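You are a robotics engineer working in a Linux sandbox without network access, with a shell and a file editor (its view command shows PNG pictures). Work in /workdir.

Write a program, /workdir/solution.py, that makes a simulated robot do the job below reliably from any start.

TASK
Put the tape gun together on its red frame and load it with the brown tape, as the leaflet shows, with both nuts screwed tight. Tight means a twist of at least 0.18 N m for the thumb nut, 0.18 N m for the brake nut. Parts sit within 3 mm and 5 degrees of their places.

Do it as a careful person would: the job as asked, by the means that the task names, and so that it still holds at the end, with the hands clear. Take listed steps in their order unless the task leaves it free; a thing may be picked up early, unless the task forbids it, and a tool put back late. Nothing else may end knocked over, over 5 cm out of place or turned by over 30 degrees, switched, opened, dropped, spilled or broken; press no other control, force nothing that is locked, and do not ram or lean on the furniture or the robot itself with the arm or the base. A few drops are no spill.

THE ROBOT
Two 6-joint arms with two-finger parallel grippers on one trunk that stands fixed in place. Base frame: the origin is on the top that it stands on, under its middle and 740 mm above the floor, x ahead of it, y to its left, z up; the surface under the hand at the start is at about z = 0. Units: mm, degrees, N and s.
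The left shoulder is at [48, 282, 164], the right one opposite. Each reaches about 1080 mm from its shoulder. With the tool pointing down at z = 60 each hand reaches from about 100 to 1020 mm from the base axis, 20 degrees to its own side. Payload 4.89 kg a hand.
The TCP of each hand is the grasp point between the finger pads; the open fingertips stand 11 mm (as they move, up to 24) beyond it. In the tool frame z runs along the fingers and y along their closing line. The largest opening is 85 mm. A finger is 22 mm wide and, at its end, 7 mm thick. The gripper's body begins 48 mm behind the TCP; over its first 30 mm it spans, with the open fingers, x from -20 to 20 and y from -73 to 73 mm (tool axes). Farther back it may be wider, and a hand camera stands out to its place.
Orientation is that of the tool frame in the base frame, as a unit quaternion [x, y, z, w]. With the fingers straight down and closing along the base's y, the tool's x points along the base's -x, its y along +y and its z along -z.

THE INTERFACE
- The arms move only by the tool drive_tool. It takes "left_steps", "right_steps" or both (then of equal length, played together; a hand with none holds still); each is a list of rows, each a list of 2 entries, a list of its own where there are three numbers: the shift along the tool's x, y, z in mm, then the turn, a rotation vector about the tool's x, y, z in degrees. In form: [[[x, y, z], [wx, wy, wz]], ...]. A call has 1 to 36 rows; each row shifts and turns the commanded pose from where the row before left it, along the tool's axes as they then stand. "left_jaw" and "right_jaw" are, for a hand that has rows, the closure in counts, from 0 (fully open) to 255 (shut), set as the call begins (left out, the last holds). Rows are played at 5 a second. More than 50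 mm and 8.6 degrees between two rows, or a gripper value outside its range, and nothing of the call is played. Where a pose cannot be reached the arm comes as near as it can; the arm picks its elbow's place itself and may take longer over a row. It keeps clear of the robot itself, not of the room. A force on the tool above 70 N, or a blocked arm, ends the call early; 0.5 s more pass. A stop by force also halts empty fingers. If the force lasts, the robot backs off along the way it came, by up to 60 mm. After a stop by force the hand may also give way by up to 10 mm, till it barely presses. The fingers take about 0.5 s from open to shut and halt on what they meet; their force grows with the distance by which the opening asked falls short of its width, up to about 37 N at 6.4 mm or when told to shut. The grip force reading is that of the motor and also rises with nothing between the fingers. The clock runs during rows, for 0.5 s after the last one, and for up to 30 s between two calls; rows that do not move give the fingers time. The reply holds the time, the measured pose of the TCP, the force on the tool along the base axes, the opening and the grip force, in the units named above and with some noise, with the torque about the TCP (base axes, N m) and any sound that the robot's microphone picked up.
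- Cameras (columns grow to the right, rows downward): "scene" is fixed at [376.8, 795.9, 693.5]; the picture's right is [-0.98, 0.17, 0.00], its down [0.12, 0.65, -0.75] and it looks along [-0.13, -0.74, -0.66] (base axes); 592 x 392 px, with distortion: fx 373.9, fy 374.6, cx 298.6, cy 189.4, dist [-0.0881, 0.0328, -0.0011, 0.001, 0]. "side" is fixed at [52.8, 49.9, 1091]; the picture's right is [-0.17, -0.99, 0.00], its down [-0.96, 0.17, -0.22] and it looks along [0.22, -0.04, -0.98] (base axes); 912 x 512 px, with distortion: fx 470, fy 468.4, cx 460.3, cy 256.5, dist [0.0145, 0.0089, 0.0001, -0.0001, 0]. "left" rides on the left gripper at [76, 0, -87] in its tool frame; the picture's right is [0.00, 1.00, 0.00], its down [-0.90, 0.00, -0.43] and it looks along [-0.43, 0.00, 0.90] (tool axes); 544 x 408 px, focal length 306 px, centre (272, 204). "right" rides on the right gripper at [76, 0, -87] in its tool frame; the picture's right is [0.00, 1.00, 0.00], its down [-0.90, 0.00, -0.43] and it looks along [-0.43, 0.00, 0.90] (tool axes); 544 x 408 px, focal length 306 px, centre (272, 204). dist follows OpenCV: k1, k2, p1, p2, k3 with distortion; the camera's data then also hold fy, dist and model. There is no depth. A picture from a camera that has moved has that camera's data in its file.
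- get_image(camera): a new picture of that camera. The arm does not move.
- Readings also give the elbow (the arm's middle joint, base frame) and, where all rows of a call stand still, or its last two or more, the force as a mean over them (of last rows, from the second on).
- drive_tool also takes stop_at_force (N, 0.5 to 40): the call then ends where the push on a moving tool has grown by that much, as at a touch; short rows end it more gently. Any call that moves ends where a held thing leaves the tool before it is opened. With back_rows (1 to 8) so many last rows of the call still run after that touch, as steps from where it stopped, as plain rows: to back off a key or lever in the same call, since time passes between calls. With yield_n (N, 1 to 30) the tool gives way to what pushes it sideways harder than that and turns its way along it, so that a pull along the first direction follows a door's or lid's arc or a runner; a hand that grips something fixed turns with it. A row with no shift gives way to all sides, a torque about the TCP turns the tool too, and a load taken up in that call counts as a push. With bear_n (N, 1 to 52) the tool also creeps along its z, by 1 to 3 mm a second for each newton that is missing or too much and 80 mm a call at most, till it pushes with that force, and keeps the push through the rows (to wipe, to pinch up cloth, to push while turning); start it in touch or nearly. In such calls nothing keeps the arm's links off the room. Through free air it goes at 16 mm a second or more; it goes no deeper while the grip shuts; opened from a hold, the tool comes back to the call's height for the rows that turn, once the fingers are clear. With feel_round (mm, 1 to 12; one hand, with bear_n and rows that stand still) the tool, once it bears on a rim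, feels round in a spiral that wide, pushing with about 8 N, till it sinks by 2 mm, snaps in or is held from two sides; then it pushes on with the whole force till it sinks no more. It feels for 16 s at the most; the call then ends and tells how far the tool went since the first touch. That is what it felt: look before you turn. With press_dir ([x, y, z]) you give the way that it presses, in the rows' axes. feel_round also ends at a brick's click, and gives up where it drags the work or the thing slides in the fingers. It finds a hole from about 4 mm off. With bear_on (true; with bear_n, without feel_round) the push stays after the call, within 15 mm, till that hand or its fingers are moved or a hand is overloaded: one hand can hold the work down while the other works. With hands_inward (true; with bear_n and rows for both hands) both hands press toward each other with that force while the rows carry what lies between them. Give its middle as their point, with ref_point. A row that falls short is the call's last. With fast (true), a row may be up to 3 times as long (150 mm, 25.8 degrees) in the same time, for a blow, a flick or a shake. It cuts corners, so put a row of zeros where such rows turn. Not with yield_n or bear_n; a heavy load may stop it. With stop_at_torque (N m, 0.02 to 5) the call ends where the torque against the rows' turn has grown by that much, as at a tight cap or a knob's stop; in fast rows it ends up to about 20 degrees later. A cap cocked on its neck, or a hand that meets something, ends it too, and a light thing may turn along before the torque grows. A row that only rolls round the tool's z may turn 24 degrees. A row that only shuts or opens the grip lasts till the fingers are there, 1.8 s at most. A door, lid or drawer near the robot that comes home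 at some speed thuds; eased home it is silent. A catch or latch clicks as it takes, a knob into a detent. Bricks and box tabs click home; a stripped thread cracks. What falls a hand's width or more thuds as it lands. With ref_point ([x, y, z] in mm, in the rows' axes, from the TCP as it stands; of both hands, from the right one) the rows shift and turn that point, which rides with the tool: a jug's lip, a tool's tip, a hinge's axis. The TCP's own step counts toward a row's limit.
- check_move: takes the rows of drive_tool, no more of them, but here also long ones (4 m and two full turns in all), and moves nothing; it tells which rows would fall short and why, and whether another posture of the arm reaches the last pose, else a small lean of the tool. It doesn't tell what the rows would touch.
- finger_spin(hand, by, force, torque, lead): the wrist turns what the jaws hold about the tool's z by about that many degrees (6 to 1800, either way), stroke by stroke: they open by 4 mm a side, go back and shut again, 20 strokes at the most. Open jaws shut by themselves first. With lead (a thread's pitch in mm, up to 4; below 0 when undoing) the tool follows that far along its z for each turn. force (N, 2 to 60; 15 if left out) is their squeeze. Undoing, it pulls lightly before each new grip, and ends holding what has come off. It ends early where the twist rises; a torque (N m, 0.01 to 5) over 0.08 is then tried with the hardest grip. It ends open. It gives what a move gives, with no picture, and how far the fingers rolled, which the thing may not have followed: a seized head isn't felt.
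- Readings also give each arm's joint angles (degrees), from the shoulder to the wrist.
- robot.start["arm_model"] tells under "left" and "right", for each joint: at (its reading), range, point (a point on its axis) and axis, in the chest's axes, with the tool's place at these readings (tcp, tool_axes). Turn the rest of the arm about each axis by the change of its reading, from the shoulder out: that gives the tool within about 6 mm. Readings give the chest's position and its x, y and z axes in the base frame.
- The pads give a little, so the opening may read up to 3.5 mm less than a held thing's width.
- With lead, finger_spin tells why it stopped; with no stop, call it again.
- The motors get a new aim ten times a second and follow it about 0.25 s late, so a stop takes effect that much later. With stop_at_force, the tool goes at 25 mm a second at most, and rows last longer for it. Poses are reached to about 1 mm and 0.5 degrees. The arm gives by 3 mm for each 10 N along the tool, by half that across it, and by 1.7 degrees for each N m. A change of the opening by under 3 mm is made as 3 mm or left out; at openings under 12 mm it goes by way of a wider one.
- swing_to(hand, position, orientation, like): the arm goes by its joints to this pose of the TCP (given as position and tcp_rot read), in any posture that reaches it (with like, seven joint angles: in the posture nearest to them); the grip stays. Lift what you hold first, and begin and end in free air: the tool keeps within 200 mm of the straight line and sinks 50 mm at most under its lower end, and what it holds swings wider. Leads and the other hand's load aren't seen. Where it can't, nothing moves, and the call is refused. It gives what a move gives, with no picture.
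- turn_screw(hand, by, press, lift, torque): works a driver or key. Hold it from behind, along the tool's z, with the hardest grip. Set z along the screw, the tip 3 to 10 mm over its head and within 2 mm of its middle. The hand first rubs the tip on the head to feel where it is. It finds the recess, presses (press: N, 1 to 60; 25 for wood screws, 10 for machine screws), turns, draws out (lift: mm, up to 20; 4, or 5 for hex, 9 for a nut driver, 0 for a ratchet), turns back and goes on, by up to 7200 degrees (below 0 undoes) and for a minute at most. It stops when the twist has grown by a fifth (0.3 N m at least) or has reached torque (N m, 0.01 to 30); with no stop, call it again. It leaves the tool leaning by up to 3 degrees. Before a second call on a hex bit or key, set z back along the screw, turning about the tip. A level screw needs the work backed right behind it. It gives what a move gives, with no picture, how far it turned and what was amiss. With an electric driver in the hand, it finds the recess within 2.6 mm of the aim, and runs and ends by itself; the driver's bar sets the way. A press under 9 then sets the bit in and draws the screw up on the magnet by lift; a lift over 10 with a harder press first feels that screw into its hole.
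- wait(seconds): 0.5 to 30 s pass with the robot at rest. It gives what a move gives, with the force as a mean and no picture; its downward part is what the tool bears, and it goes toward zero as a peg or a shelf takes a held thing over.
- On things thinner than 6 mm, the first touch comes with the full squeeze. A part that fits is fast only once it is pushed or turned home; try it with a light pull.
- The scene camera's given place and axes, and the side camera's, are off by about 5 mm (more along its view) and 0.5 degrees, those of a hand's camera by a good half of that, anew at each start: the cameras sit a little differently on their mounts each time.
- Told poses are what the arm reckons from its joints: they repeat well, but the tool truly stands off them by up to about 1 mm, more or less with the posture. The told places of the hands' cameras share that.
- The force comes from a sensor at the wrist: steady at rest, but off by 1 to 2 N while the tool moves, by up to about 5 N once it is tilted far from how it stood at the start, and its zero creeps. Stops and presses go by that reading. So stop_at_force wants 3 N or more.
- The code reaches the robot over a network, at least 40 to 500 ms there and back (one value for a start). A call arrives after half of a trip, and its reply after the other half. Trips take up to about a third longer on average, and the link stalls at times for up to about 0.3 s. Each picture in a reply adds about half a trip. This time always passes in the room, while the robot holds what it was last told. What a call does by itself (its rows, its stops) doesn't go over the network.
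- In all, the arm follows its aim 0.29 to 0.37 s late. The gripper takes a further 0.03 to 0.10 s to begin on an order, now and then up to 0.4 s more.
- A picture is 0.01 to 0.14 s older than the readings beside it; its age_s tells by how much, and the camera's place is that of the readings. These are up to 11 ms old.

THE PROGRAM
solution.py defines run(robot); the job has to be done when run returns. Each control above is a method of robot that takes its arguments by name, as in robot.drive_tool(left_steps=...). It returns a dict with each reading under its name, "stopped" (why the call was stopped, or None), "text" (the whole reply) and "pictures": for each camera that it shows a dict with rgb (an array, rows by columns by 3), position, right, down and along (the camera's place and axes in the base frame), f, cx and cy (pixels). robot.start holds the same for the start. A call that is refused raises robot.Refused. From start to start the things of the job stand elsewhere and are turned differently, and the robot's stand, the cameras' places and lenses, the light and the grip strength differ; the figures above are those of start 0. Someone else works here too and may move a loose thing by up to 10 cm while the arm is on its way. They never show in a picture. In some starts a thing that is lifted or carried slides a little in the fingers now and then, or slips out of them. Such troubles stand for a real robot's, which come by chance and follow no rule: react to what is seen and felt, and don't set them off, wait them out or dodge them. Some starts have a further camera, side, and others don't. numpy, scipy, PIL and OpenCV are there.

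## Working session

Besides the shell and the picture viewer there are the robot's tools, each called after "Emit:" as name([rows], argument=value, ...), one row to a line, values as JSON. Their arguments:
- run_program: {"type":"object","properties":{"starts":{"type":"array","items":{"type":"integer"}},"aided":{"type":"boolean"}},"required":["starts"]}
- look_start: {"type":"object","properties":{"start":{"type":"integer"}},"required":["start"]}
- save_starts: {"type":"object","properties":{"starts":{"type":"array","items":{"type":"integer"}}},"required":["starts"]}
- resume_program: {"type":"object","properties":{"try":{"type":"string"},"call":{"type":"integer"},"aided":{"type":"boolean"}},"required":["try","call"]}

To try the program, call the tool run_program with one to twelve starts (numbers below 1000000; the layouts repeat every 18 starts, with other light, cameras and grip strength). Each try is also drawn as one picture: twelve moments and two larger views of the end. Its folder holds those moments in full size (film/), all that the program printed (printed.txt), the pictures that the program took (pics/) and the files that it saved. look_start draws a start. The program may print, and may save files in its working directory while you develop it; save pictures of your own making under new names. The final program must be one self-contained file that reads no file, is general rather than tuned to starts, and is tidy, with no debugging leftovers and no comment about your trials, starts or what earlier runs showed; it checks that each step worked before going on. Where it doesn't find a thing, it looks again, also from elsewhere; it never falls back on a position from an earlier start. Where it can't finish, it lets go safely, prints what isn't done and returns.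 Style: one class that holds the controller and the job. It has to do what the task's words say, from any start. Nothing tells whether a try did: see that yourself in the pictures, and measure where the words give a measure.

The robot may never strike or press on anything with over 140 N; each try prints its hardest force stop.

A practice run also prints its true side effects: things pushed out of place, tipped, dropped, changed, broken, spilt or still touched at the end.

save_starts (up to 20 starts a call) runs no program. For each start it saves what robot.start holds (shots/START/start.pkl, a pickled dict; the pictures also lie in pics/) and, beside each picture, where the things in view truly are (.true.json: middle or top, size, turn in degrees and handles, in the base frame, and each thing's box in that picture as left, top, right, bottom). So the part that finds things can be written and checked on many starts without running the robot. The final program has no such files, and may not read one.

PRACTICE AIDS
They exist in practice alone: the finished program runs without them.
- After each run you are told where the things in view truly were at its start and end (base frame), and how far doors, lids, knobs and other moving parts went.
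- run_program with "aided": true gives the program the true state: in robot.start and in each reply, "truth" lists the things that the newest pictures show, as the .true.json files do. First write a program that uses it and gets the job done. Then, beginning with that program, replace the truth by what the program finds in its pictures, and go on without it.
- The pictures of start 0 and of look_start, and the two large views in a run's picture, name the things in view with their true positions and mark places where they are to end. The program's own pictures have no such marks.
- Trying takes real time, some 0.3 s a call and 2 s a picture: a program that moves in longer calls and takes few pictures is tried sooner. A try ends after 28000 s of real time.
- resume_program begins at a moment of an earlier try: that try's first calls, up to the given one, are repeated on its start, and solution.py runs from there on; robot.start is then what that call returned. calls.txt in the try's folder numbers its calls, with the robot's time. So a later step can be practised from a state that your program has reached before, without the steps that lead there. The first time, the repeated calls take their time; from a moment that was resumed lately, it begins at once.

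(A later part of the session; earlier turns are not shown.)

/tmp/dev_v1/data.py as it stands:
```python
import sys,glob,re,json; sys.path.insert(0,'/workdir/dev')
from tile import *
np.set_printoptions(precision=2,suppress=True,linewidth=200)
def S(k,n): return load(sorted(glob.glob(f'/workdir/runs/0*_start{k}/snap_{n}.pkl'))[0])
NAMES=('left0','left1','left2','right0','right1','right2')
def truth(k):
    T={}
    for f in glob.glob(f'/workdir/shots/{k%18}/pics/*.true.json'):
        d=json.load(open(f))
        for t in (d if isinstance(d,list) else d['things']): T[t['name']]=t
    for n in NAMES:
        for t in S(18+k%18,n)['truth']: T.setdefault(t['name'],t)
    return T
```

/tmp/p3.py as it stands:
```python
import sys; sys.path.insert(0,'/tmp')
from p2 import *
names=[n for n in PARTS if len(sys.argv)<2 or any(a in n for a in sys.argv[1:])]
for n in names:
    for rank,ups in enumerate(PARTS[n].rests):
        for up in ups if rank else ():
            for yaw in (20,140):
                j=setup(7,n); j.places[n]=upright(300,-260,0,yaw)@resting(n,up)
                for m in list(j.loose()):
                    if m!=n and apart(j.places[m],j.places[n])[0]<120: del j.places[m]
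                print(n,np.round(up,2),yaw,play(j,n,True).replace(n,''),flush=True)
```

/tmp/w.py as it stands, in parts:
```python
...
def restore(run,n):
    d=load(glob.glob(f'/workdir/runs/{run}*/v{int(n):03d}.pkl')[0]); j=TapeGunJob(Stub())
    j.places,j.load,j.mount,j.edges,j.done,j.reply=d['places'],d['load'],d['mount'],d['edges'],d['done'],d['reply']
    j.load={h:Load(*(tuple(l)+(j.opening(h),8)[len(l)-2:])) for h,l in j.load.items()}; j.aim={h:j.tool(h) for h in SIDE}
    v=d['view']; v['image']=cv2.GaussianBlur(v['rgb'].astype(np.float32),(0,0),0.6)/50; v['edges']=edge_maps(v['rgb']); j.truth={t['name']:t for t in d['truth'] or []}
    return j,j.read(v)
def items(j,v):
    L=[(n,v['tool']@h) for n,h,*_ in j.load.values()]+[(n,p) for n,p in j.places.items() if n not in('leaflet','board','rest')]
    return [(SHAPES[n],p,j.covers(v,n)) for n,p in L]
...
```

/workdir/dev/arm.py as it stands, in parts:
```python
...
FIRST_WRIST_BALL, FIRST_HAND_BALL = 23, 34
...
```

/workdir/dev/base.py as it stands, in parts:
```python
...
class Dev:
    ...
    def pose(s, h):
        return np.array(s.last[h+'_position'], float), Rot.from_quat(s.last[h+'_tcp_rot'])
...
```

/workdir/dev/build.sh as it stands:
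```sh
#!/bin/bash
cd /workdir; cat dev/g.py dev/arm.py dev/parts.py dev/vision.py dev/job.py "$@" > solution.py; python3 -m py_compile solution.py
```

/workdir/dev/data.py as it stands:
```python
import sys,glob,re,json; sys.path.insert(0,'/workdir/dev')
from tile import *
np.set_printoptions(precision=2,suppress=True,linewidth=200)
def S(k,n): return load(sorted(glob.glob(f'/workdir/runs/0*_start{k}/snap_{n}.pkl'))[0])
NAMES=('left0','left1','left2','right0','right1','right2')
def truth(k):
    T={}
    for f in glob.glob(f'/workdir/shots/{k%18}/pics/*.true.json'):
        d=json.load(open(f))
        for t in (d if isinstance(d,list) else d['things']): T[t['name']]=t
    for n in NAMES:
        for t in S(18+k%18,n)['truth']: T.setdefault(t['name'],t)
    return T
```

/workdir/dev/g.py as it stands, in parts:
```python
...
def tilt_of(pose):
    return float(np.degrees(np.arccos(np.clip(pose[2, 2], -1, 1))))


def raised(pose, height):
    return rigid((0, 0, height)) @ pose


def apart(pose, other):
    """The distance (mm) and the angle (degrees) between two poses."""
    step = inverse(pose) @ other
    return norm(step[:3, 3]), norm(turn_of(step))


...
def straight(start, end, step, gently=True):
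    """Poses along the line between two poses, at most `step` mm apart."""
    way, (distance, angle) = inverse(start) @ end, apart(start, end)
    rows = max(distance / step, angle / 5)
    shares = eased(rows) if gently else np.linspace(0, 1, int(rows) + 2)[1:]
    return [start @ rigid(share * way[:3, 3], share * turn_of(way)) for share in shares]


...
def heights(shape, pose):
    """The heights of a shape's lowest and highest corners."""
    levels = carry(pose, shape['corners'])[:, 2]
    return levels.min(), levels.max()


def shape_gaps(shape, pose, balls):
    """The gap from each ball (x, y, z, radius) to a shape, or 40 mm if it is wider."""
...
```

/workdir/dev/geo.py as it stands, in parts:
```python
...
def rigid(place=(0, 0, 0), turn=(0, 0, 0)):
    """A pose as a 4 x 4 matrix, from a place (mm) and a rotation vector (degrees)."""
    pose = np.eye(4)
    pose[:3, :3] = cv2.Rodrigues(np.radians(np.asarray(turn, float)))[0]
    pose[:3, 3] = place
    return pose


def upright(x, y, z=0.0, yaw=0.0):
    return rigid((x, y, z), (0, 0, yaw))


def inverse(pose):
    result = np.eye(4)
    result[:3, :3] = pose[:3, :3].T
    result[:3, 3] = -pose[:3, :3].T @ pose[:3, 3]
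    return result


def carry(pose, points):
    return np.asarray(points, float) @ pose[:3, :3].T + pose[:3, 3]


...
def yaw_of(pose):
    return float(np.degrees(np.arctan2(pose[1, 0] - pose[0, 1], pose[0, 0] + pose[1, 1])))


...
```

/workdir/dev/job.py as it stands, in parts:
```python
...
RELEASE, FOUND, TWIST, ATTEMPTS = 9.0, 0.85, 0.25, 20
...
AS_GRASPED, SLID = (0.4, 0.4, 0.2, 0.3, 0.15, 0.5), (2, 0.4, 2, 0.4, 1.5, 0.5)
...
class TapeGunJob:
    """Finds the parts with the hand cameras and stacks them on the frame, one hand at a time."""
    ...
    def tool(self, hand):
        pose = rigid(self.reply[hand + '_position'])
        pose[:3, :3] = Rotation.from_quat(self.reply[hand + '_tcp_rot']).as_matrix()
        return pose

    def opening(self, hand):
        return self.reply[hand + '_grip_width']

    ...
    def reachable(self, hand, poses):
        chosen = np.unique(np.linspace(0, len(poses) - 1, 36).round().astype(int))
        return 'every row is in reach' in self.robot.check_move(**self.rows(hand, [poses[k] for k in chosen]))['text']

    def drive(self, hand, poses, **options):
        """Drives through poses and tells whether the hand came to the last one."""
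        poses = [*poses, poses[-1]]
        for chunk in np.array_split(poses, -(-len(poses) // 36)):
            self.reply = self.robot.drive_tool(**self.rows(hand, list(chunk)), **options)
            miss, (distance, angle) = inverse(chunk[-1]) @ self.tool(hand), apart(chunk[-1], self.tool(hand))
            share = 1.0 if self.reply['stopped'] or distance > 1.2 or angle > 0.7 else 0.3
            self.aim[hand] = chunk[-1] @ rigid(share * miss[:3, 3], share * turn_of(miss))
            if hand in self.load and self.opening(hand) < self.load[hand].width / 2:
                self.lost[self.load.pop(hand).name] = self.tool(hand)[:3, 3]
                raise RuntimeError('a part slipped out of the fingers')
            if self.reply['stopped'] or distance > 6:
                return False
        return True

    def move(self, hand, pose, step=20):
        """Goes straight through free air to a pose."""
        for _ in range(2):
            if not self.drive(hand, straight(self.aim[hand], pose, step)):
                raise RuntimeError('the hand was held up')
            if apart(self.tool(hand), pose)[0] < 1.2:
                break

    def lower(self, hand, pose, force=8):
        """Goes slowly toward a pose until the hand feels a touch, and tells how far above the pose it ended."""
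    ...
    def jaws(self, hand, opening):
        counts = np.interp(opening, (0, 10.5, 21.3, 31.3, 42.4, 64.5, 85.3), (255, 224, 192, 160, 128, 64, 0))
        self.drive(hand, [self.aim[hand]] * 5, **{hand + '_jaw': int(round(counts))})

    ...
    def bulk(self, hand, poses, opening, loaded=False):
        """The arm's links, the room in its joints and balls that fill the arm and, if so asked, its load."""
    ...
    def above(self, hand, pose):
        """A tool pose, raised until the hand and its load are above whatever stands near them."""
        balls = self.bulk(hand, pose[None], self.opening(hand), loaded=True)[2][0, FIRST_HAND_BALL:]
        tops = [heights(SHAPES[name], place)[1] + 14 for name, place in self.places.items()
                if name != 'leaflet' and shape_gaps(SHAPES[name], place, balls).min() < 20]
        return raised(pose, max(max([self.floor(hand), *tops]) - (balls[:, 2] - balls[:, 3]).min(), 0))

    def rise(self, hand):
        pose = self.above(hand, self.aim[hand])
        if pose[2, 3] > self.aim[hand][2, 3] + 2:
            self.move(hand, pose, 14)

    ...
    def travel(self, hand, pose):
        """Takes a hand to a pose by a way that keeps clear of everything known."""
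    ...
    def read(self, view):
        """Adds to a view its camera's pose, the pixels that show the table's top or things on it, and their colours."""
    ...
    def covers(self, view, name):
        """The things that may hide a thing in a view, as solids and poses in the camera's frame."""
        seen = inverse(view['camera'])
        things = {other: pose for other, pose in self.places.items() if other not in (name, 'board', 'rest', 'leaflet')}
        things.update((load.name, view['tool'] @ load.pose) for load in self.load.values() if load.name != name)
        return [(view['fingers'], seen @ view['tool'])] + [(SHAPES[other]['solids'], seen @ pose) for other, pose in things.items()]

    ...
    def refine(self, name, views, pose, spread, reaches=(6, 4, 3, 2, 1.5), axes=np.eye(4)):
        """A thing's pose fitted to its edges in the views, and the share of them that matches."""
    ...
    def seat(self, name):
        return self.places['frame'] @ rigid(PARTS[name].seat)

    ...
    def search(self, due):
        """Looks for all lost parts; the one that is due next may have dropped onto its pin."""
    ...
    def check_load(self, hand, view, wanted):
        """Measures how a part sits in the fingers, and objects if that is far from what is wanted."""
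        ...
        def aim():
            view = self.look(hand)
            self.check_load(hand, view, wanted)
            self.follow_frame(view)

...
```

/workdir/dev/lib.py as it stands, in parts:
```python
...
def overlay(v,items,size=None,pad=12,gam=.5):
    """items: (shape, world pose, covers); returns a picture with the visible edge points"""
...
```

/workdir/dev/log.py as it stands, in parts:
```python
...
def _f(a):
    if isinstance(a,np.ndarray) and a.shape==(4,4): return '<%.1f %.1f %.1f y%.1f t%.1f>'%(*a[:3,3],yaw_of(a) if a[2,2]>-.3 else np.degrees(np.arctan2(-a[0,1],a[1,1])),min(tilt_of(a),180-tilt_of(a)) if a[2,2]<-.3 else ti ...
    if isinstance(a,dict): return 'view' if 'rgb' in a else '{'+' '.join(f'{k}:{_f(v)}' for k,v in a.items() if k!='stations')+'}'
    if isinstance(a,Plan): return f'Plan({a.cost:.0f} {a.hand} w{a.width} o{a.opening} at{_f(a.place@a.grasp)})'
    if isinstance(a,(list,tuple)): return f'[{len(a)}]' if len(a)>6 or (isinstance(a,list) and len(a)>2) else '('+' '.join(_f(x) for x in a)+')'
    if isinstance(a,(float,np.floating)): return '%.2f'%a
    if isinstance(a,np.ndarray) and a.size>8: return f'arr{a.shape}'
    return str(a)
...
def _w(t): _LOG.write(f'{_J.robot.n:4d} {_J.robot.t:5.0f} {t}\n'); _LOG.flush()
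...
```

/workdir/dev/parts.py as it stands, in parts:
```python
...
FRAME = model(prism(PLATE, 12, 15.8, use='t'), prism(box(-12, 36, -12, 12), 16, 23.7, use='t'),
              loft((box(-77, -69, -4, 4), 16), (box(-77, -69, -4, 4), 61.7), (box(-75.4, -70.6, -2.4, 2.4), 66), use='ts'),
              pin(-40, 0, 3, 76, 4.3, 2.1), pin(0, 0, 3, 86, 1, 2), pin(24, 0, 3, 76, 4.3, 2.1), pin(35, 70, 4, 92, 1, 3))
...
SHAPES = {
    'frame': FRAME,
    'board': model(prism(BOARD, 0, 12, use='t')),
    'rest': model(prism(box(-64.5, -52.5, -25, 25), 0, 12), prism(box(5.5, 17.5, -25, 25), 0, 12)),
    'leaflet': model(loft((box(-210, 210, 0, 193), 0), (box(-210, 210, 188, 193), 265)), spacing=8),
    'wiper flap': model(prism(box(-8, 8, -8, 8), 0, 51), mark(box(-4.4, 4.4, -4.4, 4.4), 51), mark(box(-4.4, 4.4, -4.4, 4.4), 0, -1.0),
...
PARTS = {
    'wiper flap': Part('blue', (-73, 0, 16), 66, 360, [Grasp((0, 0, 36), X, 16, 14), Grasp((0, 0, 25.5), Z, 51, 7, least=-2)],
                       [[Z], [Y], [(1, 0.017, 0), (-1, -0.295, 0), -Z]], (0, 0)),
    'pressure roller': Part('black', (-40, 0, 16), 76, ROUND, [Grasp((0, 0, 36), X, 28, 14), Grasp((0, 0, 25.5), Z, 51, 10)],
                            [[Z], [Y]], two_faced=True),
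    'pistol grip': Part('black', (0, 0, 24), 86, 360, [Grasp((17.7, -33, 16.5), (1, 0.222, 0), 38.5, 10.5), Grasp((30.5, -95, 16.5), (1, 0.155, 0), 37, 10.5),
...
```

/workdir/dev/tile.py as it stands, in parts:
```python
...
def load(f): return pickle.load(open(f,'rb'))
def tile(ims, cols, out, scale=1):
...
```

```bash
cd /workdir; f(){ awk "/put_on_pin $2.*\.\.\./,/inspect $2.*->/" runs/$1/log.txt | cut -c1-150 | grep -v "choose\|obstacle\|best_fit\|\.\.\.$" | sed 's/drive_tool//; s/stopped in//'; echo; }; f 015_start0 "cheek bar"; f 017_start43 "pistol grip"; f 017_start43 "cheek bar"; f 017_start52 "pistol grip"; f 017_start50 "pistol grip"
```

```text
 230   449     look v039 right <339.0 13.0 139.7 y89.8 t0.4> w28.1
 230   449       in hand cheek bar: shift [-0.  0.  0.] turn [0.  0.1 0. ] 
 233   454    !  right [340.0, 13.3, 102.1] F[-0.2, 0.4, -0.1] w28.1  row 7 (right hand): touch
 233   454     lower right <339.4 12.9 83.6 y89.7 t0.3> -> 18.51
 236   457     look v040 right <338.6 12.3 115.5 y89.3 t0.5> w28.1
 236   457       in hand cheek bar: shift [ 0.1  0.  -0.5] turn [-0.   2.3 -0. ] 
 240   463    !  right [339.9, 13.0, 102.6] F[-0.5, 0.5, 1.0] w28.1  row 5 (right hand): touch
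 240   463     lower right <339.6 12.6 82.9 y89.8 t2.0> -> 19.66
 243   465     look v041 right <339.4 12.0 114.5 y89.7 t1.9> w28.1
 243   465       in hand cheek bar: shift [-0.  0.  0.] turn [-0.  0.  0.] 
 246   470    !  right [339.6, 11.7, 102.6] F[0.0, 0.5, 0.6] w28.1  row 6 (right hand): touch
 246   470     lower right <339.3 11.5 82.9 y89.6 t2.1> -> 19.71
 249   472     look v042 right <339.2 10.8 114.6 y89.7 t2.0> w28.1
 249   472       in hand cheek bar: shift [-0.1 -0.   0. ] turn [-0.   0.1  0. ] 
 252   479     lower right <339.1 14.8 83.0 y89.8 t2.1> -> 1.47
 256   486   put_on_pin cheek bar Plan(31 right w28 o50 at<338.4 13.9 84.5 y90.1 t0.0>) -> -0.03
 259   489     look v043 right <339.0 14.7 128.5 y89.8 t2.3> w85.3
 259   489   inspect cheek bar right -> 0.90

 199   381     look v036 right <356.7 -27.2 143.8 y-167.9 t0.5> w37.7
 199   381       in hand pistol grip: shift [-4.9 -0.1  1.1] turn [-0.2  0.6  0.2] 
 203   388    !  right [362.7, -24.7, 115.4] F[0.5, 0.0, -0.2] w37.7  row 5 (right hand): touch
 203   388     lower right <361.4 -24.7 52.4 y-168.0 t0.4> 4 -> 63.05
 207   391     look v037 right <361.9 -24.0 128.4 y-167.9 t0.4> w37.7
 207   391       in hand pistol grip: shift [-0.1  0.  -0.1] turn [-0.1  0.2  0. ] 
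 210   400    !  right [360.3, -24.0, 53.6] F[0.0, 0.1, 0.7] w37.7  row 25 (right hand): touch
 210   400     lower right <360.8 -24.0 52.2 y-167.8 t0.6> 4 -> 1.44
 213   406   put_on_pin pistol grip Plan(35 right w38.5 o60.5 at<356.4 -26.5 52.5 y-167.5 t0.0>) -> -0.06
 216   409     look v038 right <360.0 -24.2 127.7 y-167.9 t0.4> w85.3
 216   409   inspect pistol grip right -> 1.06

 235   442     look v041 right <387.2 16.2 130.4 y89.9 t0.5> w28.0
 235   442       in hand cheek bar: shift [-0.   0.   1.3] turn [0.  0.4 0.1] 
 238   447    !  right [386.9, 14.8, 102.6] F[0.3, -0.3, -1.1] w28.0  row 6 (right hand): touch
 238   447     lower right <386.7 15.6 84.3 y90.3 t0.1> 6 -> 18.33
 241   449     look v042 right <386.5 16.5 116.1 y90.4 t0.7> w28.0
 241   449       in hand cheek bar: shift [-0.  0. -0.] turn [-0.  0.  0.] 
 244   455     lower right <387.9 14.3 84.2 y90.1 t0.2> 6 -> 1.47
 247   460   put_on_pin cheek bar Plan(30 right w28 o50 at<388.6 15.6 84.4 y90.1 t0.0>) -> -0.03
 250   464     look v043 right <387.9 14.8 128.8 y90.0 t0.3> w84.8
 250   464   inspect cheek bar right -> 0.44

 167   312     look v031 right <254.6 -124.3 141.9 y-167.1 t0.3> w38.4
 167   312       in hand pistol grip: shift [ 0.  -0.  -0.1] turn [-0.1 -0.2  0. ] 
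 170   317    !  right [254.8, -125.1, 114.5] F[-0.5, 0.2, -1.2] w38.4  row 5 (right hand): touch
 170   317     lower right <255.3 -125.1 51.4 y-166.6 t0.2> 4 -> 63.09
 173   319     look v032 right <255.2 -124.9 127.4 y-166.6 t0.1> w38.4
 173   319       in hand pistol grip: shift [-0.2 -0.  -0.4] turn [0.  0.4 0.1] 
 176   324    !  right [254.3, -125.8, 113.8] F[-0.4, -0.2, -0.7] w38.4  row 5 (right hand): touch
 176   324     lower right <254.1 -125.4 50.9 y-166.5 t0.3> 4 -> 62.89
 179   326     look v033 right <254.2 -125.4 126.6 y-166.6 t0.3> w38.4
 179   326       in hand pistol grip: shift [-0.1  0.   0.1] turn [ 0.1  0.7 -0.1] 
 182   331    !  right [255.0, -124.3, 114.2] F[-0.7, -0.2, -0.8] w38.4  row 5 (right hand): touch
 182   331     lower right <254.9 -124.8 50.7 y-167.0 t1.0> 4 -> 63.46
 185   333     look v034 right <255.0 -125.6 126.5 y-167.1 t1.4> w38.4
 185   333       in hand pistol grip: shift [-0.3 -0.  -0.2] turn [-0.3  0.4  0. ] 
 188   342    !  right [253.2, -125.0, 52.3] F[-0.2, 0.3, 0.1] w38.4  row 25 (right hand): touch
 188   342     lower right <252.4 -125.2 50.4 y-167.0 t1.4> 4 -> 1.88
 191   348   put_on_pin pistol grip Plan(24 right w38.5 o60.5 at<255.1 -124.5 52.6 y-167.4 t0.0>) -> 0.38
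 194   351     look v035 right <252.9 -124.8 128.1 y-166.7 t1.8> w84.9
 194   351   inspect pistol grip right -> 1.31

 164   334     look v029 right <354.1 -23.3 143.2 y-167.2 t0.2> w38.0
 164   334       in hand pistol grip: shift [-0. -0. -0.] turn [ 0.  -0.2  0.1] 
 167   340    !  right [354.9, -23.9, 102.7] F[0.0, -1.1, -0.1] w38.0  row 9 (right hand): touch
 167   340     lower right <354.6 -23.9 51.2 y-166.8 t0.5> 4 -> 51.49
 169   341     look v030 right <354.9 -23.8 102.8 y-166.7 t0.7> w38.0
 169   341       in hand pistol grip: shift [-0.1  0.  -0.2] turn [-0.1  0.3  0. ] 
 172   345     look v031 right <354.4 -23.8 126.8 y-167.1 t0.7> w38.0
 172   345       in hand pistol grip: shift [ 0.  0. -0.] turn [ 0.  0. -0.] 
 175   354     lower right <354.6 -23.5 50.8 y-166.9 t0.3> 4 -> 0.77
 178   361   put_on_pin pistol grip Plan(25 right w38.5 o60.5 at<354.0 -24.2 52.6 y-167.6 t0.0>) -> -0.73
 181   364     look v032 right <354.6 -22.9 127.5 y-167.2 t0.3> w84.7
 181   364   inspect pistol grip right -> 0.69
```

```bash
cd /workdir; cat > /tmp/a.py <<'E'
import sys,re; sys.path.insert(0,'/tmp')
from w import *
np.set_printoptions(precision=1,suppress=True,linewidth=200)
out=[]
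for run,n in (('015_start0',39),('017_start43',41),('017_start52',31),('017_start43',36)):
    j,v=restore(run,n); F=j.places['frame']; S=(0.5,0.5,0.005,0.001,0.001,0.3)
    for h,l in j.load.items():
        try: j.check_load(h,v,l.pose)
        except RuntimeError: pass
    f,mt=j.refine('frame',[v],F,S,(4,3,2,1.5)); print(run,n,(f-F)[:2,3],round(yaw_of(f),1),round(mt,2))
    for d in ((2,0),(-2,0),(0,2),(0,-2)):
        g,m=j.refine('frame',[v],upright(*d)@F,S,(4,3,2,1.5)); print('   ',d,(g-F)[:2,3],round(yaw_of(g),1),round(m,2))
    g,m=j.refine('frame',[v],F,(1.5,1.5,0.005,0.001,0.001,0.7),(8,6,4,3,2,1.5)); print('    wide',(g-F)[:2,3],round(yaw_of(g),1),round(m,2))
    out.append(cv2.resize(overlay(v,[(FRAME,f,j.covers(v,'frame'))]),None,fx=1.5,fy=1.5))
tile(out,2,'/workdir/pics/a.png')
E
python3 /tmp/a.py
```

```text
015_start0 39 [-0.5 -0.2] -90.0 0.59
    (2, 0) [1.6 0.1] -89.7 0.44
    (-2, 0) [-0.8 -0. ] -90.1 0.57
    (0, 2) [-2.1  1.7] -89.8 0.88
    (0, -2) [ 0.6 -1.4] -89.9 0.52
    wide [-2.2  1.7] -89.8 0.89
017_start43 41 [-0.5 -0.1] -89.7 0.39
    (2, 0) [ 1.3 -2.2] -89.9 0.87
    (-2, 0) [-0.6 -0.1] -89.7 0.42
    (0, 2) [-2.1  1.7] -89.7 0.4
    (0, -2) [ 1.3 -2.3] -89.8 0.88
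    wide [ 1.3 -2.3] -89.8 0.88
017_start52 31 [ 0.2 -0.8] -89.4 0.49
    (2, 0) [ 1.6 -0.4] -89.8 0.36
    (-2, 0) [-2.4 -1. ] -89.8 0.83
    (0, 2) [-0.3  1.8] -90.1 0.39
    (0, -2) [-2.2 -1.1] -90.0 0.8
    wide [-2.4 -1. ] -89.8 0.82
017_start43 36 [-0.   1.8] -90.2 0.43
    (2, 0) [1.1 0.5] -90.2 0.5
    (-2, 0) [-1.1  0.2] -90.5 0.41
    (0, 2) [-0.8  2.6] -90.0 0.82
    (0, -2) [-0.4 -2. ] -89.7 0.44
    wide [-0.8  2.6] -90.0 0.81
```

```bash
cd /workdir; cat > /tmp/ed.py <<'E'
class Ed:
    def __init__(s,f): s.f='/workdir/dev/'+f; s.s=open(s.f).read()
    def __call__(s,a,b):
        assert s.s.count(a)==1,(s.s.count(a),a); s.s=s.s.replace(a,b); open(s.f,'w').write(s.s)
E
python3 - <<'E'
import sys; sys.path.insert(0,'/tmp'); from ed import Ed
r=Ed('job.py')
r("""            if hand in self.load and self.opening(hand) < self.load[hand].width / 2:
                self.lost[self.load.pop(hand).name] = self.tool(hand)[:3, 3]
                raise""","""            if hand in self.load and self.opening(hand) < self.load[hand].width - 4:
                self.lost[self.load.pop(hand).name] = self.tool(hand)[:3, 3]
                self.jaws(hand, self.opening(hand) + RELEASE)   # the fingers may have shut on a pin
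                raise""")
r("""        frame, matched = self.refine('frame', [view], self.places['frame'], (0.5, 0.5, 0.005, 0.001, 0.001, 0.3), (4, 3, 2, 1.5))
        if matched > 0.3:
            shift = frame @ inverse(self.places['frame'])
            self.places.update({name: shift @ self.places[name] for name in ('frame', *self.done)})
""","""        fits = [self.refine('frame', [view], self.places['frame'], IN_CRADLE, reaches) for reaches in ((3, 2, 1.5), (8, 6, 4, 3, 2, 1.5))]
        frame, matched = max(fits, key=lambda item: item[1])
        if matched < 0.4:
            self.barred.append((view['hand'], view['tool']))
            raise RuntimeError('the frame does not show where it was')
        shift = frame @ inverse(self.places['frame'])
        self.places.update({name: shift @ self.places[name] for name in ('frame', *self.done)})
""")
r("AS_GRASPED, SLID = (0.4, 0.4, 0.2, 0.3, 0.15, 0.5), (2, 0.4, 2, 0.4, 1.5, 0.5)","IN_CRADLE, AS_GRASPED, SLID = (1.2, 1.2, 0.005, 0.001, 0.001, 0.5), (0.4, 0.4, 0.2, 0.3, 0.15, 0.5), (2, 0.4, 2, 0.4, 1.5, 0.5)")
# approach along the fingers
r('''        """How awkward it is to come straight down to each tool pose and to work the jaws on a part there; infinite if it cannot be done.

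        The open hand must clear the part itself only if that is `solid`."""
        lines = np.array([raised(pose, height) for pose in poses for height in (0, 14, 32, 100)])
        links, room, balls = self.bulk(hand, lines, openings[0])
        shut = self.bulk(hand, lines, openings[1])[2][:, FIRST_WRIST_BALL:]
        gaps = np.min([self.gaps(balls[:, FIRST_WRIST_BALL:], () if solid else (name,)), self.gaps(shut, (name,)),
                       12 * (shut[..., 2] - shut[..., 3]).min(1)], 0).reshape(-1, 4).min(1)
        spare = self.room(hand, links, room, balls).reshape(-1, 4).min(1)
''','''        """How awkward it is to work the jaws on a part at each tool pose, coming and going; infinite if it cannot be done.

        The open hand must clear the part itself only if that is `solid`."""
        empty = self.bulk(hand, np.concatenate([retreat(pose) for pose in poses]), openings[0])
        loaded = self.bulk(hand, np.array([raised(pose, height) for pose in poses for height in (0, 12, 26, 55, 100)]), openings[1])
        shut = loaded[2][:, FIRST_WRIST_BALL:]
        gaps = np.min([self.gaps(empty[2][:, FIRST_WRIST_BALL:], () if solid else (name,)), self.gaps(shut, (name,)),
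                       12 * (shut[..., 2] - shut[..., 3]).min(1)], 0).reshape(-1, 5).min(1)
        spare = np.minimum(self.room(hand, *empty), self.room(hand, *loaded)).reshape(-1, 5).min(1)
''')
r("""            rising = np.array([np.c_[carry(raised(place @ holds[0][1], height), balls[:, :3]), balls[:, 3]] for height in range(0, 90, 10)])
            return holds if shape_gaps(SHAPES[name], place, rising).min() > 0.5 else []""",
"""            leaving = np.array([np.c_[carry(pose, balls[:, :3]), balls[:, 3]] for pose in retreat(place @ holds[0][1])])
            return holds if shape_gaps(SHAPES[name], place, leaving).min() > 0.5 else []""")
r("self.travel(hand, raised(self.above(hand, pose), 24))","self.travel(hand, raised(self.above(hand, backed(pose)), 24))")
r("""        over = raised(pose, self.aim[hand][2, 3] - pose[2, 3])
        if not self.reachable(hand, [over, *straight(over, pose, 20)]):""","""        over = raised(backed(pose), self.aim[hand][2, 3] - backed(pose)[2, 3])
        if not self.reachable(hand, [over, *retreat(pose)[2::-1], raised(pose, 60)]):""")
r("""        if self.lower(hand, pose) > 2.5:
            self.barred""","""        if self.lower(hand, pose, via=[backed(pose)]) > 2.5:
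            self.barred""")
r('''    def lower(self, hand, pose, force=8):
        """Goes slowly toward a pose until the hand feels a touch, and tells how far above the pose it ended."""
        for _ in range(2):
            arrived = self.drive(hand, straight(self.aim[hand], pose, 3, gently=False), stop_at_force=force)
            short = self.tool(hand)[2, 3] - pose[2, 3]
            if not arrived or short < 2:
                break
        return short
''','''    def lower(self, hand, pose, force=8, via=()):
        """Goes slowly toward a pose until the hand feels a touch, and tells how far above the pose it ended."""
        for corners in ([*via, pose], [pose]):
            poses = [step for start, end in zip([self.aim[hand], *corners], corners) for step in straight(start, end, 3, gently=False)]
            arrived = self.drive(hand, poses, stop_at_force=force)
            short = self.tool(hand)[2, 3] - pose[2, 3]
            if not arrived or short < 2:
                break
        return short
''')
r("""        self.jaws(hand, self.opening(hand) + RELEASE)
        self.rise(hand)

    def put_down""","""        self.jaws(hand, self.opening(hand) + RELEASE)
        self.move(hand, backed(self.aim[hand]), 14)
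        self.rise(hand)

    def put_down""")
# grasps that only serve to tip a part
r("""            holds, costs_there = self.holds(name, grasp, flip, pitch, places[0]), {}
""","""            if grasp.tipping and places[0, 2, 3] > 14 and tilt_of(places[0]) < 1:
                continue
            holds, costs_there = self.holds(name, grasp, flip, pitch, places[0]), {}
""")
r("""        if self.lost:
            self.search(name)
        if name not in self.places:
            raise RuntimeError(f'the {name} is nowhere to be seen')
""","""        if self.lost:
            self.search(name)
        if name not in self.places:
            self.search(name)
        if name not in self.places:
            raise LookupError(f'the {name} is nowhere to be seen')
""")
r("""        if name not in self.places:
            self.lost.setdefault(name, None)
        if self.lost:
            self.search(name)
        if name not in self.places:
            self.search(name)
""","""        for _ in range(3):
            if name not in self.places:
                self.lost.setdefault(name, None)
            if self.lost:
                self.search(name)
""")
r("except (RuntimeError, self.robot.Refused) as trouble:","except (RuntimeError, LookupError, self.robot.Refused) as trouble:")
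r=Ed('parts.py')
r("""against the part's upright.
Grasp = namedtuple('Grasp', 'point axis width depth least undercut pitch', defaults=(0, 0, 90))""","""against the part's upright.
# A `tipping` grasp is too far from the holes to thread the part onto its pins.
Grasp = namedtuple('Grasp', 'point axis width depth least undercut pitch tipping', defaults=(0, 0, 90, False))""")
r("(1, 0.155, 0), 37, 10.5)","(1, 0.155, 0), 37, 10.5, tipping=True)")
r=Ed('arm.py')
r('''def tool_poses(base''','''def backed(pose, distance=30):
    return pose @ rigid((0, 0, -distance))


def retreat(pose):
    """Poses on the way by which an open hand leaves a part: back along its fingers, then up."""
    return np.array([pose, backed(pose, 14), backed(pose), raised(backed(pose), 28), raised(backed(pose), 70)])


def tool_poses(base''')
E
cat > dev/drop.py <<'E'

# ---- development only: lets go of each part once on its way to the pin
import zlib as _z
_drop={'left':None,'done':set(),'rng':None}
_pop=TapeGunJob.put_on_pin
def _p(s,name,plan):
    if _drop['rng'] is None: _drop['rng']=np.random.default_rng(_z.crc32(str(s.robot.start['left_position']).encode())+_SEED)
    _drop['left']=None if name in _drop['done'] or name not in _WHICH else _drop['rng'].uniform(0,200); _drop['done'].add(name)
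    try: return _pop(s,name,plan)
    finally: _drop['left']=None
TapeGunJob.put_on_pin=_p
_drv=TapeGunJob.drive
def _d(s,h,poses,**o):
    if _drop['left'] is not None and h in s.load:
        prev=s.aim[h]
        for k,p in enumerate(poses):
            if heights(SHAPES[s.load[h].name],p@s.load[h].pose)[0]>45 or norm((p-s.seat(s.load[h].name))[:2,3])<70: _drop['left']-=apart(prev,p)[0]
            prev=p
            if _drop['left']<0:
                _drop['left']=None; l=s.load.pop(h)
                if k: _drv(s,h,poses[:k],**o)
                _w(f'DROP {l.name} from {_f(inverse(s.places["frame"])@s.tool(h)@l.pose)}')
                c=np.interp(l.width+5,(0,10.5,21.3,31.3,42.4,64.5,85.3),(255,224,192,160,128,64,0))
                _drv(s,h,poses[k:k+2],**{h+'_jaw':int(c)}); s.lost[l.name]=s.tool(h)[:3,3]
                raise RuntimeError(f'dropped {l.name}')
    return _drv(s,h,poses,**o)
TapeGunJob.drive=_d
_SEED=0; _WHICH=list(PARTS)
E
timeout 280 python3 /tmp/p3.py tape grip | cut -c1-200 & python3 /tmp/p2.py | grep -o "^[0-9]*\||[^|]*->[^|]*\|NONE\|ENDLESS" | tr '\n' ' '; wait; dev/build.sh dev/log.py dev/drop.py
```

```text
pistol grip [-0. -1. -0.] 20  | l c50 p-44/17>45/-0 w38.5 o22 ->[156. 116.] | l c19 p0/-0>0/-0 w38.5 o22
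pistol grip [-0. -1. -0.] 140  | l c86 p-44/12>45/-0 w37 o22 ->[ 263. -245.] | l c22 p0/-0>0/-0 w38.5 o22
pistol grip [1.  0.3 0. ] 20  | r c76 p0/-0>0/-0 w30 o22 ->[248. 118.] | r c102 p-45/-0>60/-0 w30 o22 ->[209.  92.] | r c53 p-44/17>45/-0 w38.5 o22 ->[176.  28.] | r c21 p0/-0>0/-0 w38.5 o22
pistol grip [1.  0.3 0. ] 140  | l c116 p-45/-0>60/-0 w30 o22 ->[170.  78.] | l c53 p-44/17>45/-0 w38.5 o22 ->[116. 116.] | l c20 p0/-0>0/-0 w38.5 o22
pistol grip [-1.  -0.1  0. ] 20  | l c103 p22/-0>-60/-0 w30 o22 ->[198. 110.] | r c59 p-44/17>45/-0 w38.5 o22 ->[176.  68.] | r c21 p0/-0>0/-0 w38.5 o22
pistol grip [-1.  -0.1  0. ] 140  | r c99 p37/-0>-45/-0 w30 o22 ->[209.  52.] | r c53 p-44/17>45/-0 w38.5 o22 ->[176.  28.] | r c21 p0/-0>0/-0 w38.5 o22
pistol grip [ 0.   0.1 -1. ] 20  | l c67 p-37/-1>59/17 w37 o22 ->[209.  52.] | r c53 p-44/17>45/-0 w38.5 o22 ->[176.  28.] | r c21 p0/-0>0/-0 w38.5 o22
pistol grip [ 0.   0.1 -1. ] 140  | l c6 p0/-1>-0/-1 w38.5 o22 ->[ 382. -290.] | r c70 p-37/-1>59/17 w37 o22 ->[ 429. -286.] | l c64 p-44/17>45/-0 w38.5 o22 ->[ 476. -236.] | l c24 p0/-0>0/-0 w38.5 o2
tape hub [1.  1.  0.5] 20  | l c69 p26/0>-45/0 w55.6 o22 ->[ 320. -240.] | l c5 p0/0>0/-0 w27 o22
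tape hub [1.  1.  0.5] 140  | l c72 p-47/-0>24/-0 w55.6 o22
parcel tape [0. 1. 0.] 20  | r c92 p66/-0>-24/-0 w11.5 o22
parcel tape [0. 1. 0.] 140  | r c75 p66/0>-24/-0 w11.5 o22
0 1 |wiper flap r c39 p30/-0>30/-0 w16 o22 ->[149. -19.]  2 |brake disc l c0 p0/-0>-0/0 w32 o22 ->[280. 120.]  3 4 5 |tape hub l c6 p0/-0>0/0 w27 o22 ->[160. -40.]  6 7 8 9 10 11 12 |thumb nut l c0 p0/-0>0/0 w28 o22 ->[200. -40.]  13 |tape hub l c5 p0/-0>0/0 w27 o22 ->[160. 120.] 14 15 16 17 |brake disc r c0 p0/-0>0/-0 w32 o22 ->[ 200. -120.]  
```

Emit:
run_program(starts=[49,50,51,52], aided=true)

```text
start 49: the program ran to its end; ended at 1900 s after 845 calls; force stops 0; side effects: none; picture: runs/018_start49/film.png
truly, at the start (base frame, mm): wiper flap middle [125.0, 110.0, 26.0], turned -47.0 degrees; pressure roller middle [330.0, 221.0, 26.0], turned -24.0 degrees; pistol grip middle [234.0, 351.0, 22.0], turned -139.0 degrees; cheek bar middle [287.0, 126.0, 14.0], turned -117.0 degrees; tape hub middle [226.0, -77.0, 26.0], turned -99.0 degrees; parcel tape middle [205.0, -229.0, 24.0], turned -15.0 degrees; brake disc middle [303.0, -255.0, 5.0], turned 98.0 degrees; thumb nut middle [217.0, 7.0, 8.0], turned 159.0 degrees; brake nut middle [528.0, -283.0, 8.0], turned -105.0 degrees; leaflet middle [583.0, 81.0, 133.0], turned -91.0 degrees; tape gun frame middle [381.0, -48.0, 52.0], turned -90.0 degrees; rib rest middle [287.0, 126.0, 6.0], turned -27.0 degrees
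truly, at the end (base frame, mm): wiper flap middle [359.0, 14.0, 42.0], turned -92.0 degrees; pressure roller middle [337.0, -20.0, 42.0], turned -12.0 degrees; pistol grip middle [284.0, -79.0, 46.0], turned -90.0 degrees; cheek bar middle [338.0, -36.0, 70.0], turned -90.0 degrees; tape hub middle [408.0, -93.0, 42.0], turned -90.0 degrees; parcel tape middle [408.0, -93.0, 43.0], turned -14.0 degrees; brake disc middle [407.0, -93.0, 73.0], turned 119.0 degrees; thumb nut middle [337.0, -59.0, 80.0], turned 59.0 degrees; brake nut middle [408.0, -94.0, 86.0], turned -110.0 degrees
Fitting the wiper flap: dropped wiper flap.
Fitting the wiper flap: the arm was held up on its way.
Fitting the pressure roller: dropped pressure roller.
Fitting the pistol grip: dropped pistol grip.
Fitting the cheek bar: dropped cheek bar.
Fitting the thumb nut: dropped thumb nut.
Fitting the tape hub: dropped tape hub.
Fitting the parcel tape: dropped parcel tape.
Fitting the brake disc: dropped brake disc.
Fitting the brake nut: dropped brake nut.
done 9 time 1900.1 cpu 141

start 50: the program ran to its end; ended at 3038 s after 1388 calls; force stops 0; side effects: none; picture: runs/018_start50/film.png
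truly, at the start (base frame, mm): wiper flap middle [128.0, 30.0, 26.0], turned 83.0 degrees; pressure roller middle [250.0, 87.0, 26.0], turned 100.0 degrees; pistol grip middle [304.0, 384.0, 22.0], turned 80.0 degrees; cheek bar middle [429.0, 210.0, 14.0], turned -70.0 degrees; tape hub middle [283.0, -232.0, 26.0], turned 1.0 degrees; parcel tape middle [398.0, -407.0, 24.0], turned -41.0 degrees; brake disc middle [202.0, -372.0, 5.0], turned 18.0 degrees; thumb nut middle [189.0, -42.0, 8.0], turned 115.0 degrees; brake nut middle [584.0, -242.0, 8.0], turned 56.0 degrees; leaflet middle [634.0, 40.0, 133.0], turned -87.0 degrees; tape gun frame middle [431.0, 2.0, 52.0], turned -90.0 degrees; rib rest middle [429.0, 210.0, 6.0], turned 20.0 degrees
truly, at the end (base frame, mm): wiper flap middle [409.0, 64.0, 42.0], turned -96.0 degrees; pressure roller middle [388.0, 32.0, 42.0], turned 62.0 degrees; pistol grip middle [334.0, -29.0, 46.0], turned -89.0 degrees; cheek bar middle [388.0, 15.0, 70.0], turned -89.0 degrees; tape hub middle [459.0, -42.0, 42.0], turned 1.0 degrees; parcel tape middle [459.0, -41.0, 43.0], turned -43.0 degrees; brake disc middle [459.0, -42.0, 73.0], turned 78.0 degrees; thumb nut middle [388.0, -8.0, 80.0], turned -108.0 degrees; brake nut middle [480.0, -199.0, 18.0], turned -75.0 degrees
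Fitting the wiper flap: the wiper flap has slid too far in the fingers.
Fitting the wiper flap: dropped wiper flap.
Fitting the pressure roller: dropped pressure roller.
Fitting the pistol grip: dropped pistol grip.
Fitting the cheek bar: dropped cheek bar.
Fitting the cheek bar: the fingers did not close on the cheek bar as they should.
Fitting the cheek bar: the fingers did not close on the cheek bar as they should.
Fitting the cheek bar: the cheek bar is not where it was.
Fitting the cheek bar: the fingers did not close on the cheek bar as they should.
Fitting the thumb nut: dropped thumb nut.
Fitting the tape hub: dropped tape hub.
Fitting the parcel tape: dropped parcel tape.
Fitting the brake disc: the hand cannot go down to the brake disc.
Fitting the brake disc: dropped brake disc.
Fitting the brake nut: dropped brake nut.
Fitting the brake nut: a part slipped out of the fingers.
Stopped: the brake nut could not be fitted. Not fitted: brake nut.
done 8 time 3037.9 cpu 265

start 51: the program ran to its end; ended at 1903 s after 807 calls; force stops 0; side effects: none; picture: runs/018_start51/film.png
truly, at the start (base frame, mm): wiper flap middle [133.0, 22.0, 26.0], turned -23.0 degrees; pressure roller middle [277.0, 260.0, 26.0], turned -149.0 degrees; pistol grip middle [478.0, 392.0, 22.0], turned 74.0 degrees; cheek bar middle [421.0, 159.0, 14.0], turned -67.0 degrees; tape hub middle [299.0, -296.0, 26.0], turned 129.0 degrees; parcel tape middle [498.0, -349.0, 24.0], turned -35.0 degrees; brake disc middle [412.0, -458.0, 5.0], turned -48.0 degrees; thumb nut middle [129.0, 153.0, 8.0], turned -103.0 degrees; brake nut middle [439.0, -216.0, 8.0], turned 126.0 degrees; leaflet middle [637.0, -6.0, 133.0], turned -91.0 degrees; tape gun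 frame middle [431.0, -48.0, 52.0], turned -90.0 degrees; rib rest middle [421.0, 159.0, 6.0], turned 23.0 degrees
truly, at the end (base frame, mm): wiper flap middle [410.0, 16.0, 42.0], turned -90.0 degrees; pressure roller middle [389.0, -18.0, 42.0], turned -135.0 degrees; pistol grip middle [334.0, -78.0, 45.0], turned -90.0 degrees; cheek bar middle [413.0, 112.0, 8.0], turned -73.0 degrees; tape hub middle [299.0, -296.0, 26.0], turned 129.0 degrees; parcel tape middle [498.0, -349.0, 24.0], turned -35.0 degrees; brake disc middle [412.0, -458.0, 5.0], turned -48.0 degrees; thumb nut middle [129.0, 153.0, 8.0], turned -103.0 degrees; brake nut middle [439.0, -216.0, 8.0], turned 126.0 degrees
Fitting the wiper flap: dropped wiper flap.
Fitting the pressure roller: dropped pressure roller.
Fitting the pistol grip: dropped pistol grip.
Fitting the cheek bar: dropped cheek bar.
Fitting the cheek bar: no hand can get at the cheek bar.
Fitting the cheek bar: no hand can get at the cheek bar.
Fitting the cheek bar: no hand can get at the cheek bar.
Fitting the cheek bar: no hand can get at the cheek bar.
Fitting the cheek bar: no hand can get at the cheek bar.
Fitting the cheek bar: no hand can get at the cheek bar.
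Fitting the cheek bar: no hand can get at the cheek bar.
Fitting the cheek bar: no hand can get at the cheek bar.
Fitting the cheek bar: no hand can get at the cheek bar.
Fitting the cheek bar: no hand can get at the cheek bar.
Fitting the cheek bar: no hand can get at the cheek bar.
Fitting the cheek bar: no hand can get at the cheek bar.
Fitting the cheek bar: no hand can get at the cheek bar.
Fitting the cheek bar: no hand can get at the cheek bar.
Fitting the cheek bar: no hand can get at the cheek bar.
Fitting the cheek bar: no hand can get at the cheek bar.
Fitting the cheek bar: no hand can get at the cheek bar.
Fitting the cheek bar: no hand can get at the cheek bar.
Fitting the cheek bar: no hand can get at the cheek bar.
Stopped: the cheek bar could not be fitted. Not fitted: cheek bar, thumb nut, tape hub, parcel tape, brake disc, brake nut.
done 3 time 1903.2 cpu 279

start 52: the program ran to its end; ended at 2890 s after 1575 calls; force stops 0; side effects: none; picture: runs/018_start52/film.png
truly, at the start (base frame, mm): wiper flap middle [376.0, 32.0, 26.0], turned -84.0 degrees; pressure roller middle [376.0, 248.0, 26.0], turned 118.0 degrees; pistol grip middle [150.0, 265.0, 22.0], turned -145.0 degrees; cheek bar middle [311.0, 125.0, 14.0], turned -85.0 degrees; tape hub middle [110.0, -250.0, 26.0], turned -98.0 degrees; parcel tape middle [393.0, -381.0, 24.0], turned 143.0 degrees; brake disc middle [197.0, -67.0, 5.0], turned -99.0 degrees; thumb nut middle [160.0, 27.0, 8.0], turned -173.0 degrees; brake nut middle [116.0, -117.0, 8.0], turned -158.0 degrees; leaflet middle [525.0, -71.0, 133.0], turned -90.0 degrees; rib rest middle [311.0, 125.0, 6.0], turned 5.0 degrees; tape gun frame middle [331.0, -98.0, 52.0], turned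 -90.0 degrees
truly, at the end (base frame, mm): wiper flap middle [308.0, -33.0, 43.0], turned -91.0 degrees; pressure roller middle [285.0, -66.0, 44.0], turned 116.0 degrees; pistol grip middle [229.0, -125.0, 51.0], turned -91.0 degrees; cheek bar middle [323.0, 282.0, 2.0], turned -90.0 degrees; tape hub middle [110.0, -250.0, 26.0], turned -98.0 degrees; parcel tape middle [393.0, -381.0, 24.0], turned 143.0 degrees; brake disc middle [175.0, -103.0, 5.0], turned -77.0 degrees; thumb nut middle [160.0, 27.0, 8.0], turned -173.0 degrees; brake nut middle [116.0, -117.0, 8.0], turned -158.0 degrees; leaflet middle [525.0, -71.0, 133.0], turned -90.0 degrees
Fitting the wiper flap: dropped wiper flap.
Fitting the pressure roller: dropped pressure roller.
Fitting the pressure roller: there is no clear way.
Fitting the pistol grip: dropped pistol grip.
Fitting the cheek bar: dropped cheek bar.
Fitting the cheek bar: the cheek bar does not go onto its pin.
Fitting the cheek bar: the cheek bar does not go onto its pin.
Fitting the cheek bar: the cheek bar does not go onto its pin.
Fitting the cheek bar: the fingers did not close on the cheek bar as they should.
Fitting the cheek bar: the cheek bar does not go onto its pin.
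Fitting the cheek bar: the fingers did not close on the cheek bar as they should.
Fitting the cheek bar: the cheek bar does not go onto its pin.
Fitting the cheek bar: the cheek bar does not go onto its pin.
Fitting the cheek bar: the cheek bar does not go onto its pin.
Fitting the cheek bar: the fingers did not close on the cheek bar as they should.
Fitting the cheek bar: the cheek bar does not go onto its pin.
Fitting the cheek bar: a part slipped out of the fingers.
Fitting the cheek bar: no hand can get at the cheek bar.
Fitting the cheek bar: the cheek bar is not where it was.
Fitting the cheek bar: the cheek bar has slid too far in the fingers.
Fitting the cheek bar: the cheek bar does not go onto its pin.
Fitting the cheek bar: the fingers did not close on the cheek bar as they should.
Fitting the cheek bar: the cheek bar does not go onto its pin.
Fitting the cheek bar: the fingers did not close on the cheek bar as they should.
Stopped: the cheek bar could not be fitted. Not fitted: cheek bar, thumb nut, tape hub, parcel tape, brake disc, brake nut.
done 3 time 2889.7 cpu 279
```

```bash
cd /workdir; cat > dev/drops.py <<'E'
"""drops.py RUNPREFIX: where each dropped part was let go and where it lay (frame coordinates)"""
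import sys,re; sys.path.insert(0,'/workdir/dev')
from lib import *
for folder in sorted(f for a in sys.argv[1:] for f in glob.glob(f'/workdir/runs/{a}*')):
    L=open(folder+'/log.txt').read().split('\n'); cur=None; print(folder.split('/')[-1])
    for i,l in enumerate(L):
        m=re.search(r'install (\w+ \w+) \.\.\.',l)
        if m: cur=m[1]
        if 'DROP' in l or ('slipped' in l and 'RAISED' in l and 'lower' not in l):
            src=re.search(r'<(.*?)>',l)[1] if 'DROP' in l else 'slip'
            end=next((k for k in range(i,len(L)) if re.search(r' install .*(\.\.\.|RAISED)| end$',L[k])),len(L)-1)
            vs=[int(x) for x in re.findall(r'look v(\d+)','\n'.join(L[i:end]))]; t=None
            for n in vs[:5]:
                d=load(f'{folder}/v{n:03d}.pkl'); t=next((t for t in d['truth'] or [] if t['name']==cur),None)
                if t: break
            w=(np.round(carry(inverse(d['places']['frame']),t['centre'])).tolist(),'tilt',t['tilt']) if t else None
            picks=sum('pick_up' in x and x.endswith('...') for x in L[i:end])
            print(f'  {cur:16s} v{vs[0] if vs else 0} from {src} -> {w} picks {picks} views {len(vs)}','FAILED' if 'RAISED' in L[end] else '')
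E
python3 dev/drops.py 018
```

```text
018_start49
  wiper flap       v21 from -100.0 -123.4 66.6 y22.6 t0.2 -> ([-131.0, -141.0, 8.0], 'tilt', 90) picks 3 views 13 
  pressure roller  v36 from -264.5 -3.7 67.0 y95.9 t0.1 -> ([-264.0, -4.0, 26.0], 'tilt', 0) picks 1 views 9 
  pistol grip      v49 from -319.3 -19.1 66.6 y-41.8 t0.4 -> ([-341.0, -80.0, 22.0], 'tilt', 0) picks 1 views 10 
  cheek bar        v61 from -30.6 -6.8 114.7 y-5.5 t0.1 -> ([-103.0, -49.0, 12.0], 'tilt', 170) picks 1 views 9 
  thumb nut        v72 from -30.2 -62.8 66.3 y97.9 t0.2 -> ([-21.0, -63.0, 8.0], 'tilt', 0) picks 2 views 13 
  tape hub         v87 from -85.4 -78.5 66.1 y-179.3 t0.3 -> ([-95.0, -81.0, 32.0], 'tilt', 9) picks 1 views 10 
  parcel tape      v99 from 164.0 -112.3 67.0 y89.1 t0.1 -> ([148.0, -93.0, 24.0], 'tilt', 0) picks 1 views 9 
  brake disc       v110 from 197.2 -32.2 33.7 y92.7 t0.0 -> ([198.0, -33.0, 5.0], 'tilt', 0) picks 1 views 9 
  brake nut        v121 from 163.5 158.8 67.3 y89.4 t0.1 -> ([163.0, 159.0, 8.0], 'tilt', 0) picks 1 views 11 
018_start50
  wiper flap       v23 from -117.6 -157.3 114.2 y124.1 t0.4 -> ([-147.0, -189.0, 8.0], 'tilt', 90) picks 3 views 14 
  pressure roller  v39 from -63.1 -44.8 79.3 y112.8 t0.2 -> ([-63.0, -82.0, 14.0], 'tilt', 90) picks 2 views 11 
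  pistol grip      v52 from -285.3 -87.2 67.3 y-155.0 t0.3 -> ([-321.0, -44.0, 22.0], 'tilt', 0) picks 1 views 10 
  cheek bar        v64 from -84.8 34.8 113.4 y8.4 t0.1 -> ([-114.0, 71.0, 13.0], 'tilt', 11) picks 4 views 22 
  thumb nut        v88 from 32.9 -148.1 114.3 y94.1 t0.3 -> None picks 3 views 16 
  tape hub         v106 from 222.5 -108.9 34.4 y90.5 t0.2 -> ([225.0, -106.0, 26.0], 'tilt', 0) picks 1 views 9 
  parcel tape      v117 from 398.0 4.8 33.7 y89.4 t0.1 -> ([386.0, 8.0, 24.0], 'tilt', 0) picks 1 views 9 
  brake disc       v129 from 339.0 -154.4 67.0 y105.0 t0.5 -> ([338.0, -150.0, 5.0], 'tilt', 0) picks 1 views 9 
  brake nut        v140 from 143.7 142.5 113.4 y107.3 t0.2 -> ([141.0, 122.0, 8.0], 'tilt', 180) picks 19 views 55 FAILED
  brake nut        v151 from slip -> ([189.0, 122.0, 18.0], 'tilt', 90) picks 16 views 44 FAILED
018_start51
  wiper flap       v21 from -79.4 -180.3 67.1 y44.8 t0.1 -> ([-119.0, -167.0, 8.0], 'tilt', 90) picks 3 views 13 
  pressure roller  v36 from -285.8 -87.7 67.6 y123.7 t0.5 -> ([-286.0, -89.0, 26.0], 'tilt', 0) picks 1 views 9 
  pistol grip      v47 from -447.1 30.8 33.7 y163.9 t0.3 -> ([-458.0, 84.0, 22.0], 'tilt', 0) picks 1 views 9 
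  cheek bar        v58 from -149.3 40.1 86.4 y17.4 t0.3 -> ([-169.0, 25.0, 8.0], 'tilt', 6) picks 0 views 95 FAILED
018_start52
  wiper flap       v21 from -94.2 23.1 83.6 y2.4 t0.2 -> ([-104.0, 36.0, 16.0], 'tilt', 90) picks 4 views 15 
  pressure roller  v38 from -236.6 87.9 68.0 y59.4 t0.2 -> ([-262.0, 106.0, 14.0], 'tilt', 90) picks 2 views 25 
  pistol grip      v65 from -282.8 -48.8 69.1 y-46.9 t0.6 -> ([-306.0, -96.0, 22.0], 'tilt', 0) picks 1 views 9 
  cheek bar        v76 from -27.8 9.5 114.0 y0.5 t0.3 -> ([-64.0, 2.0, 71.0], 'tilt', 7) picks 17 views 174 FAILED
  cheek bar        v140 from slip -> ([-39.0, -63.0, 35.0], 'tilt', 148) picks 5 views 110 FAILED
```

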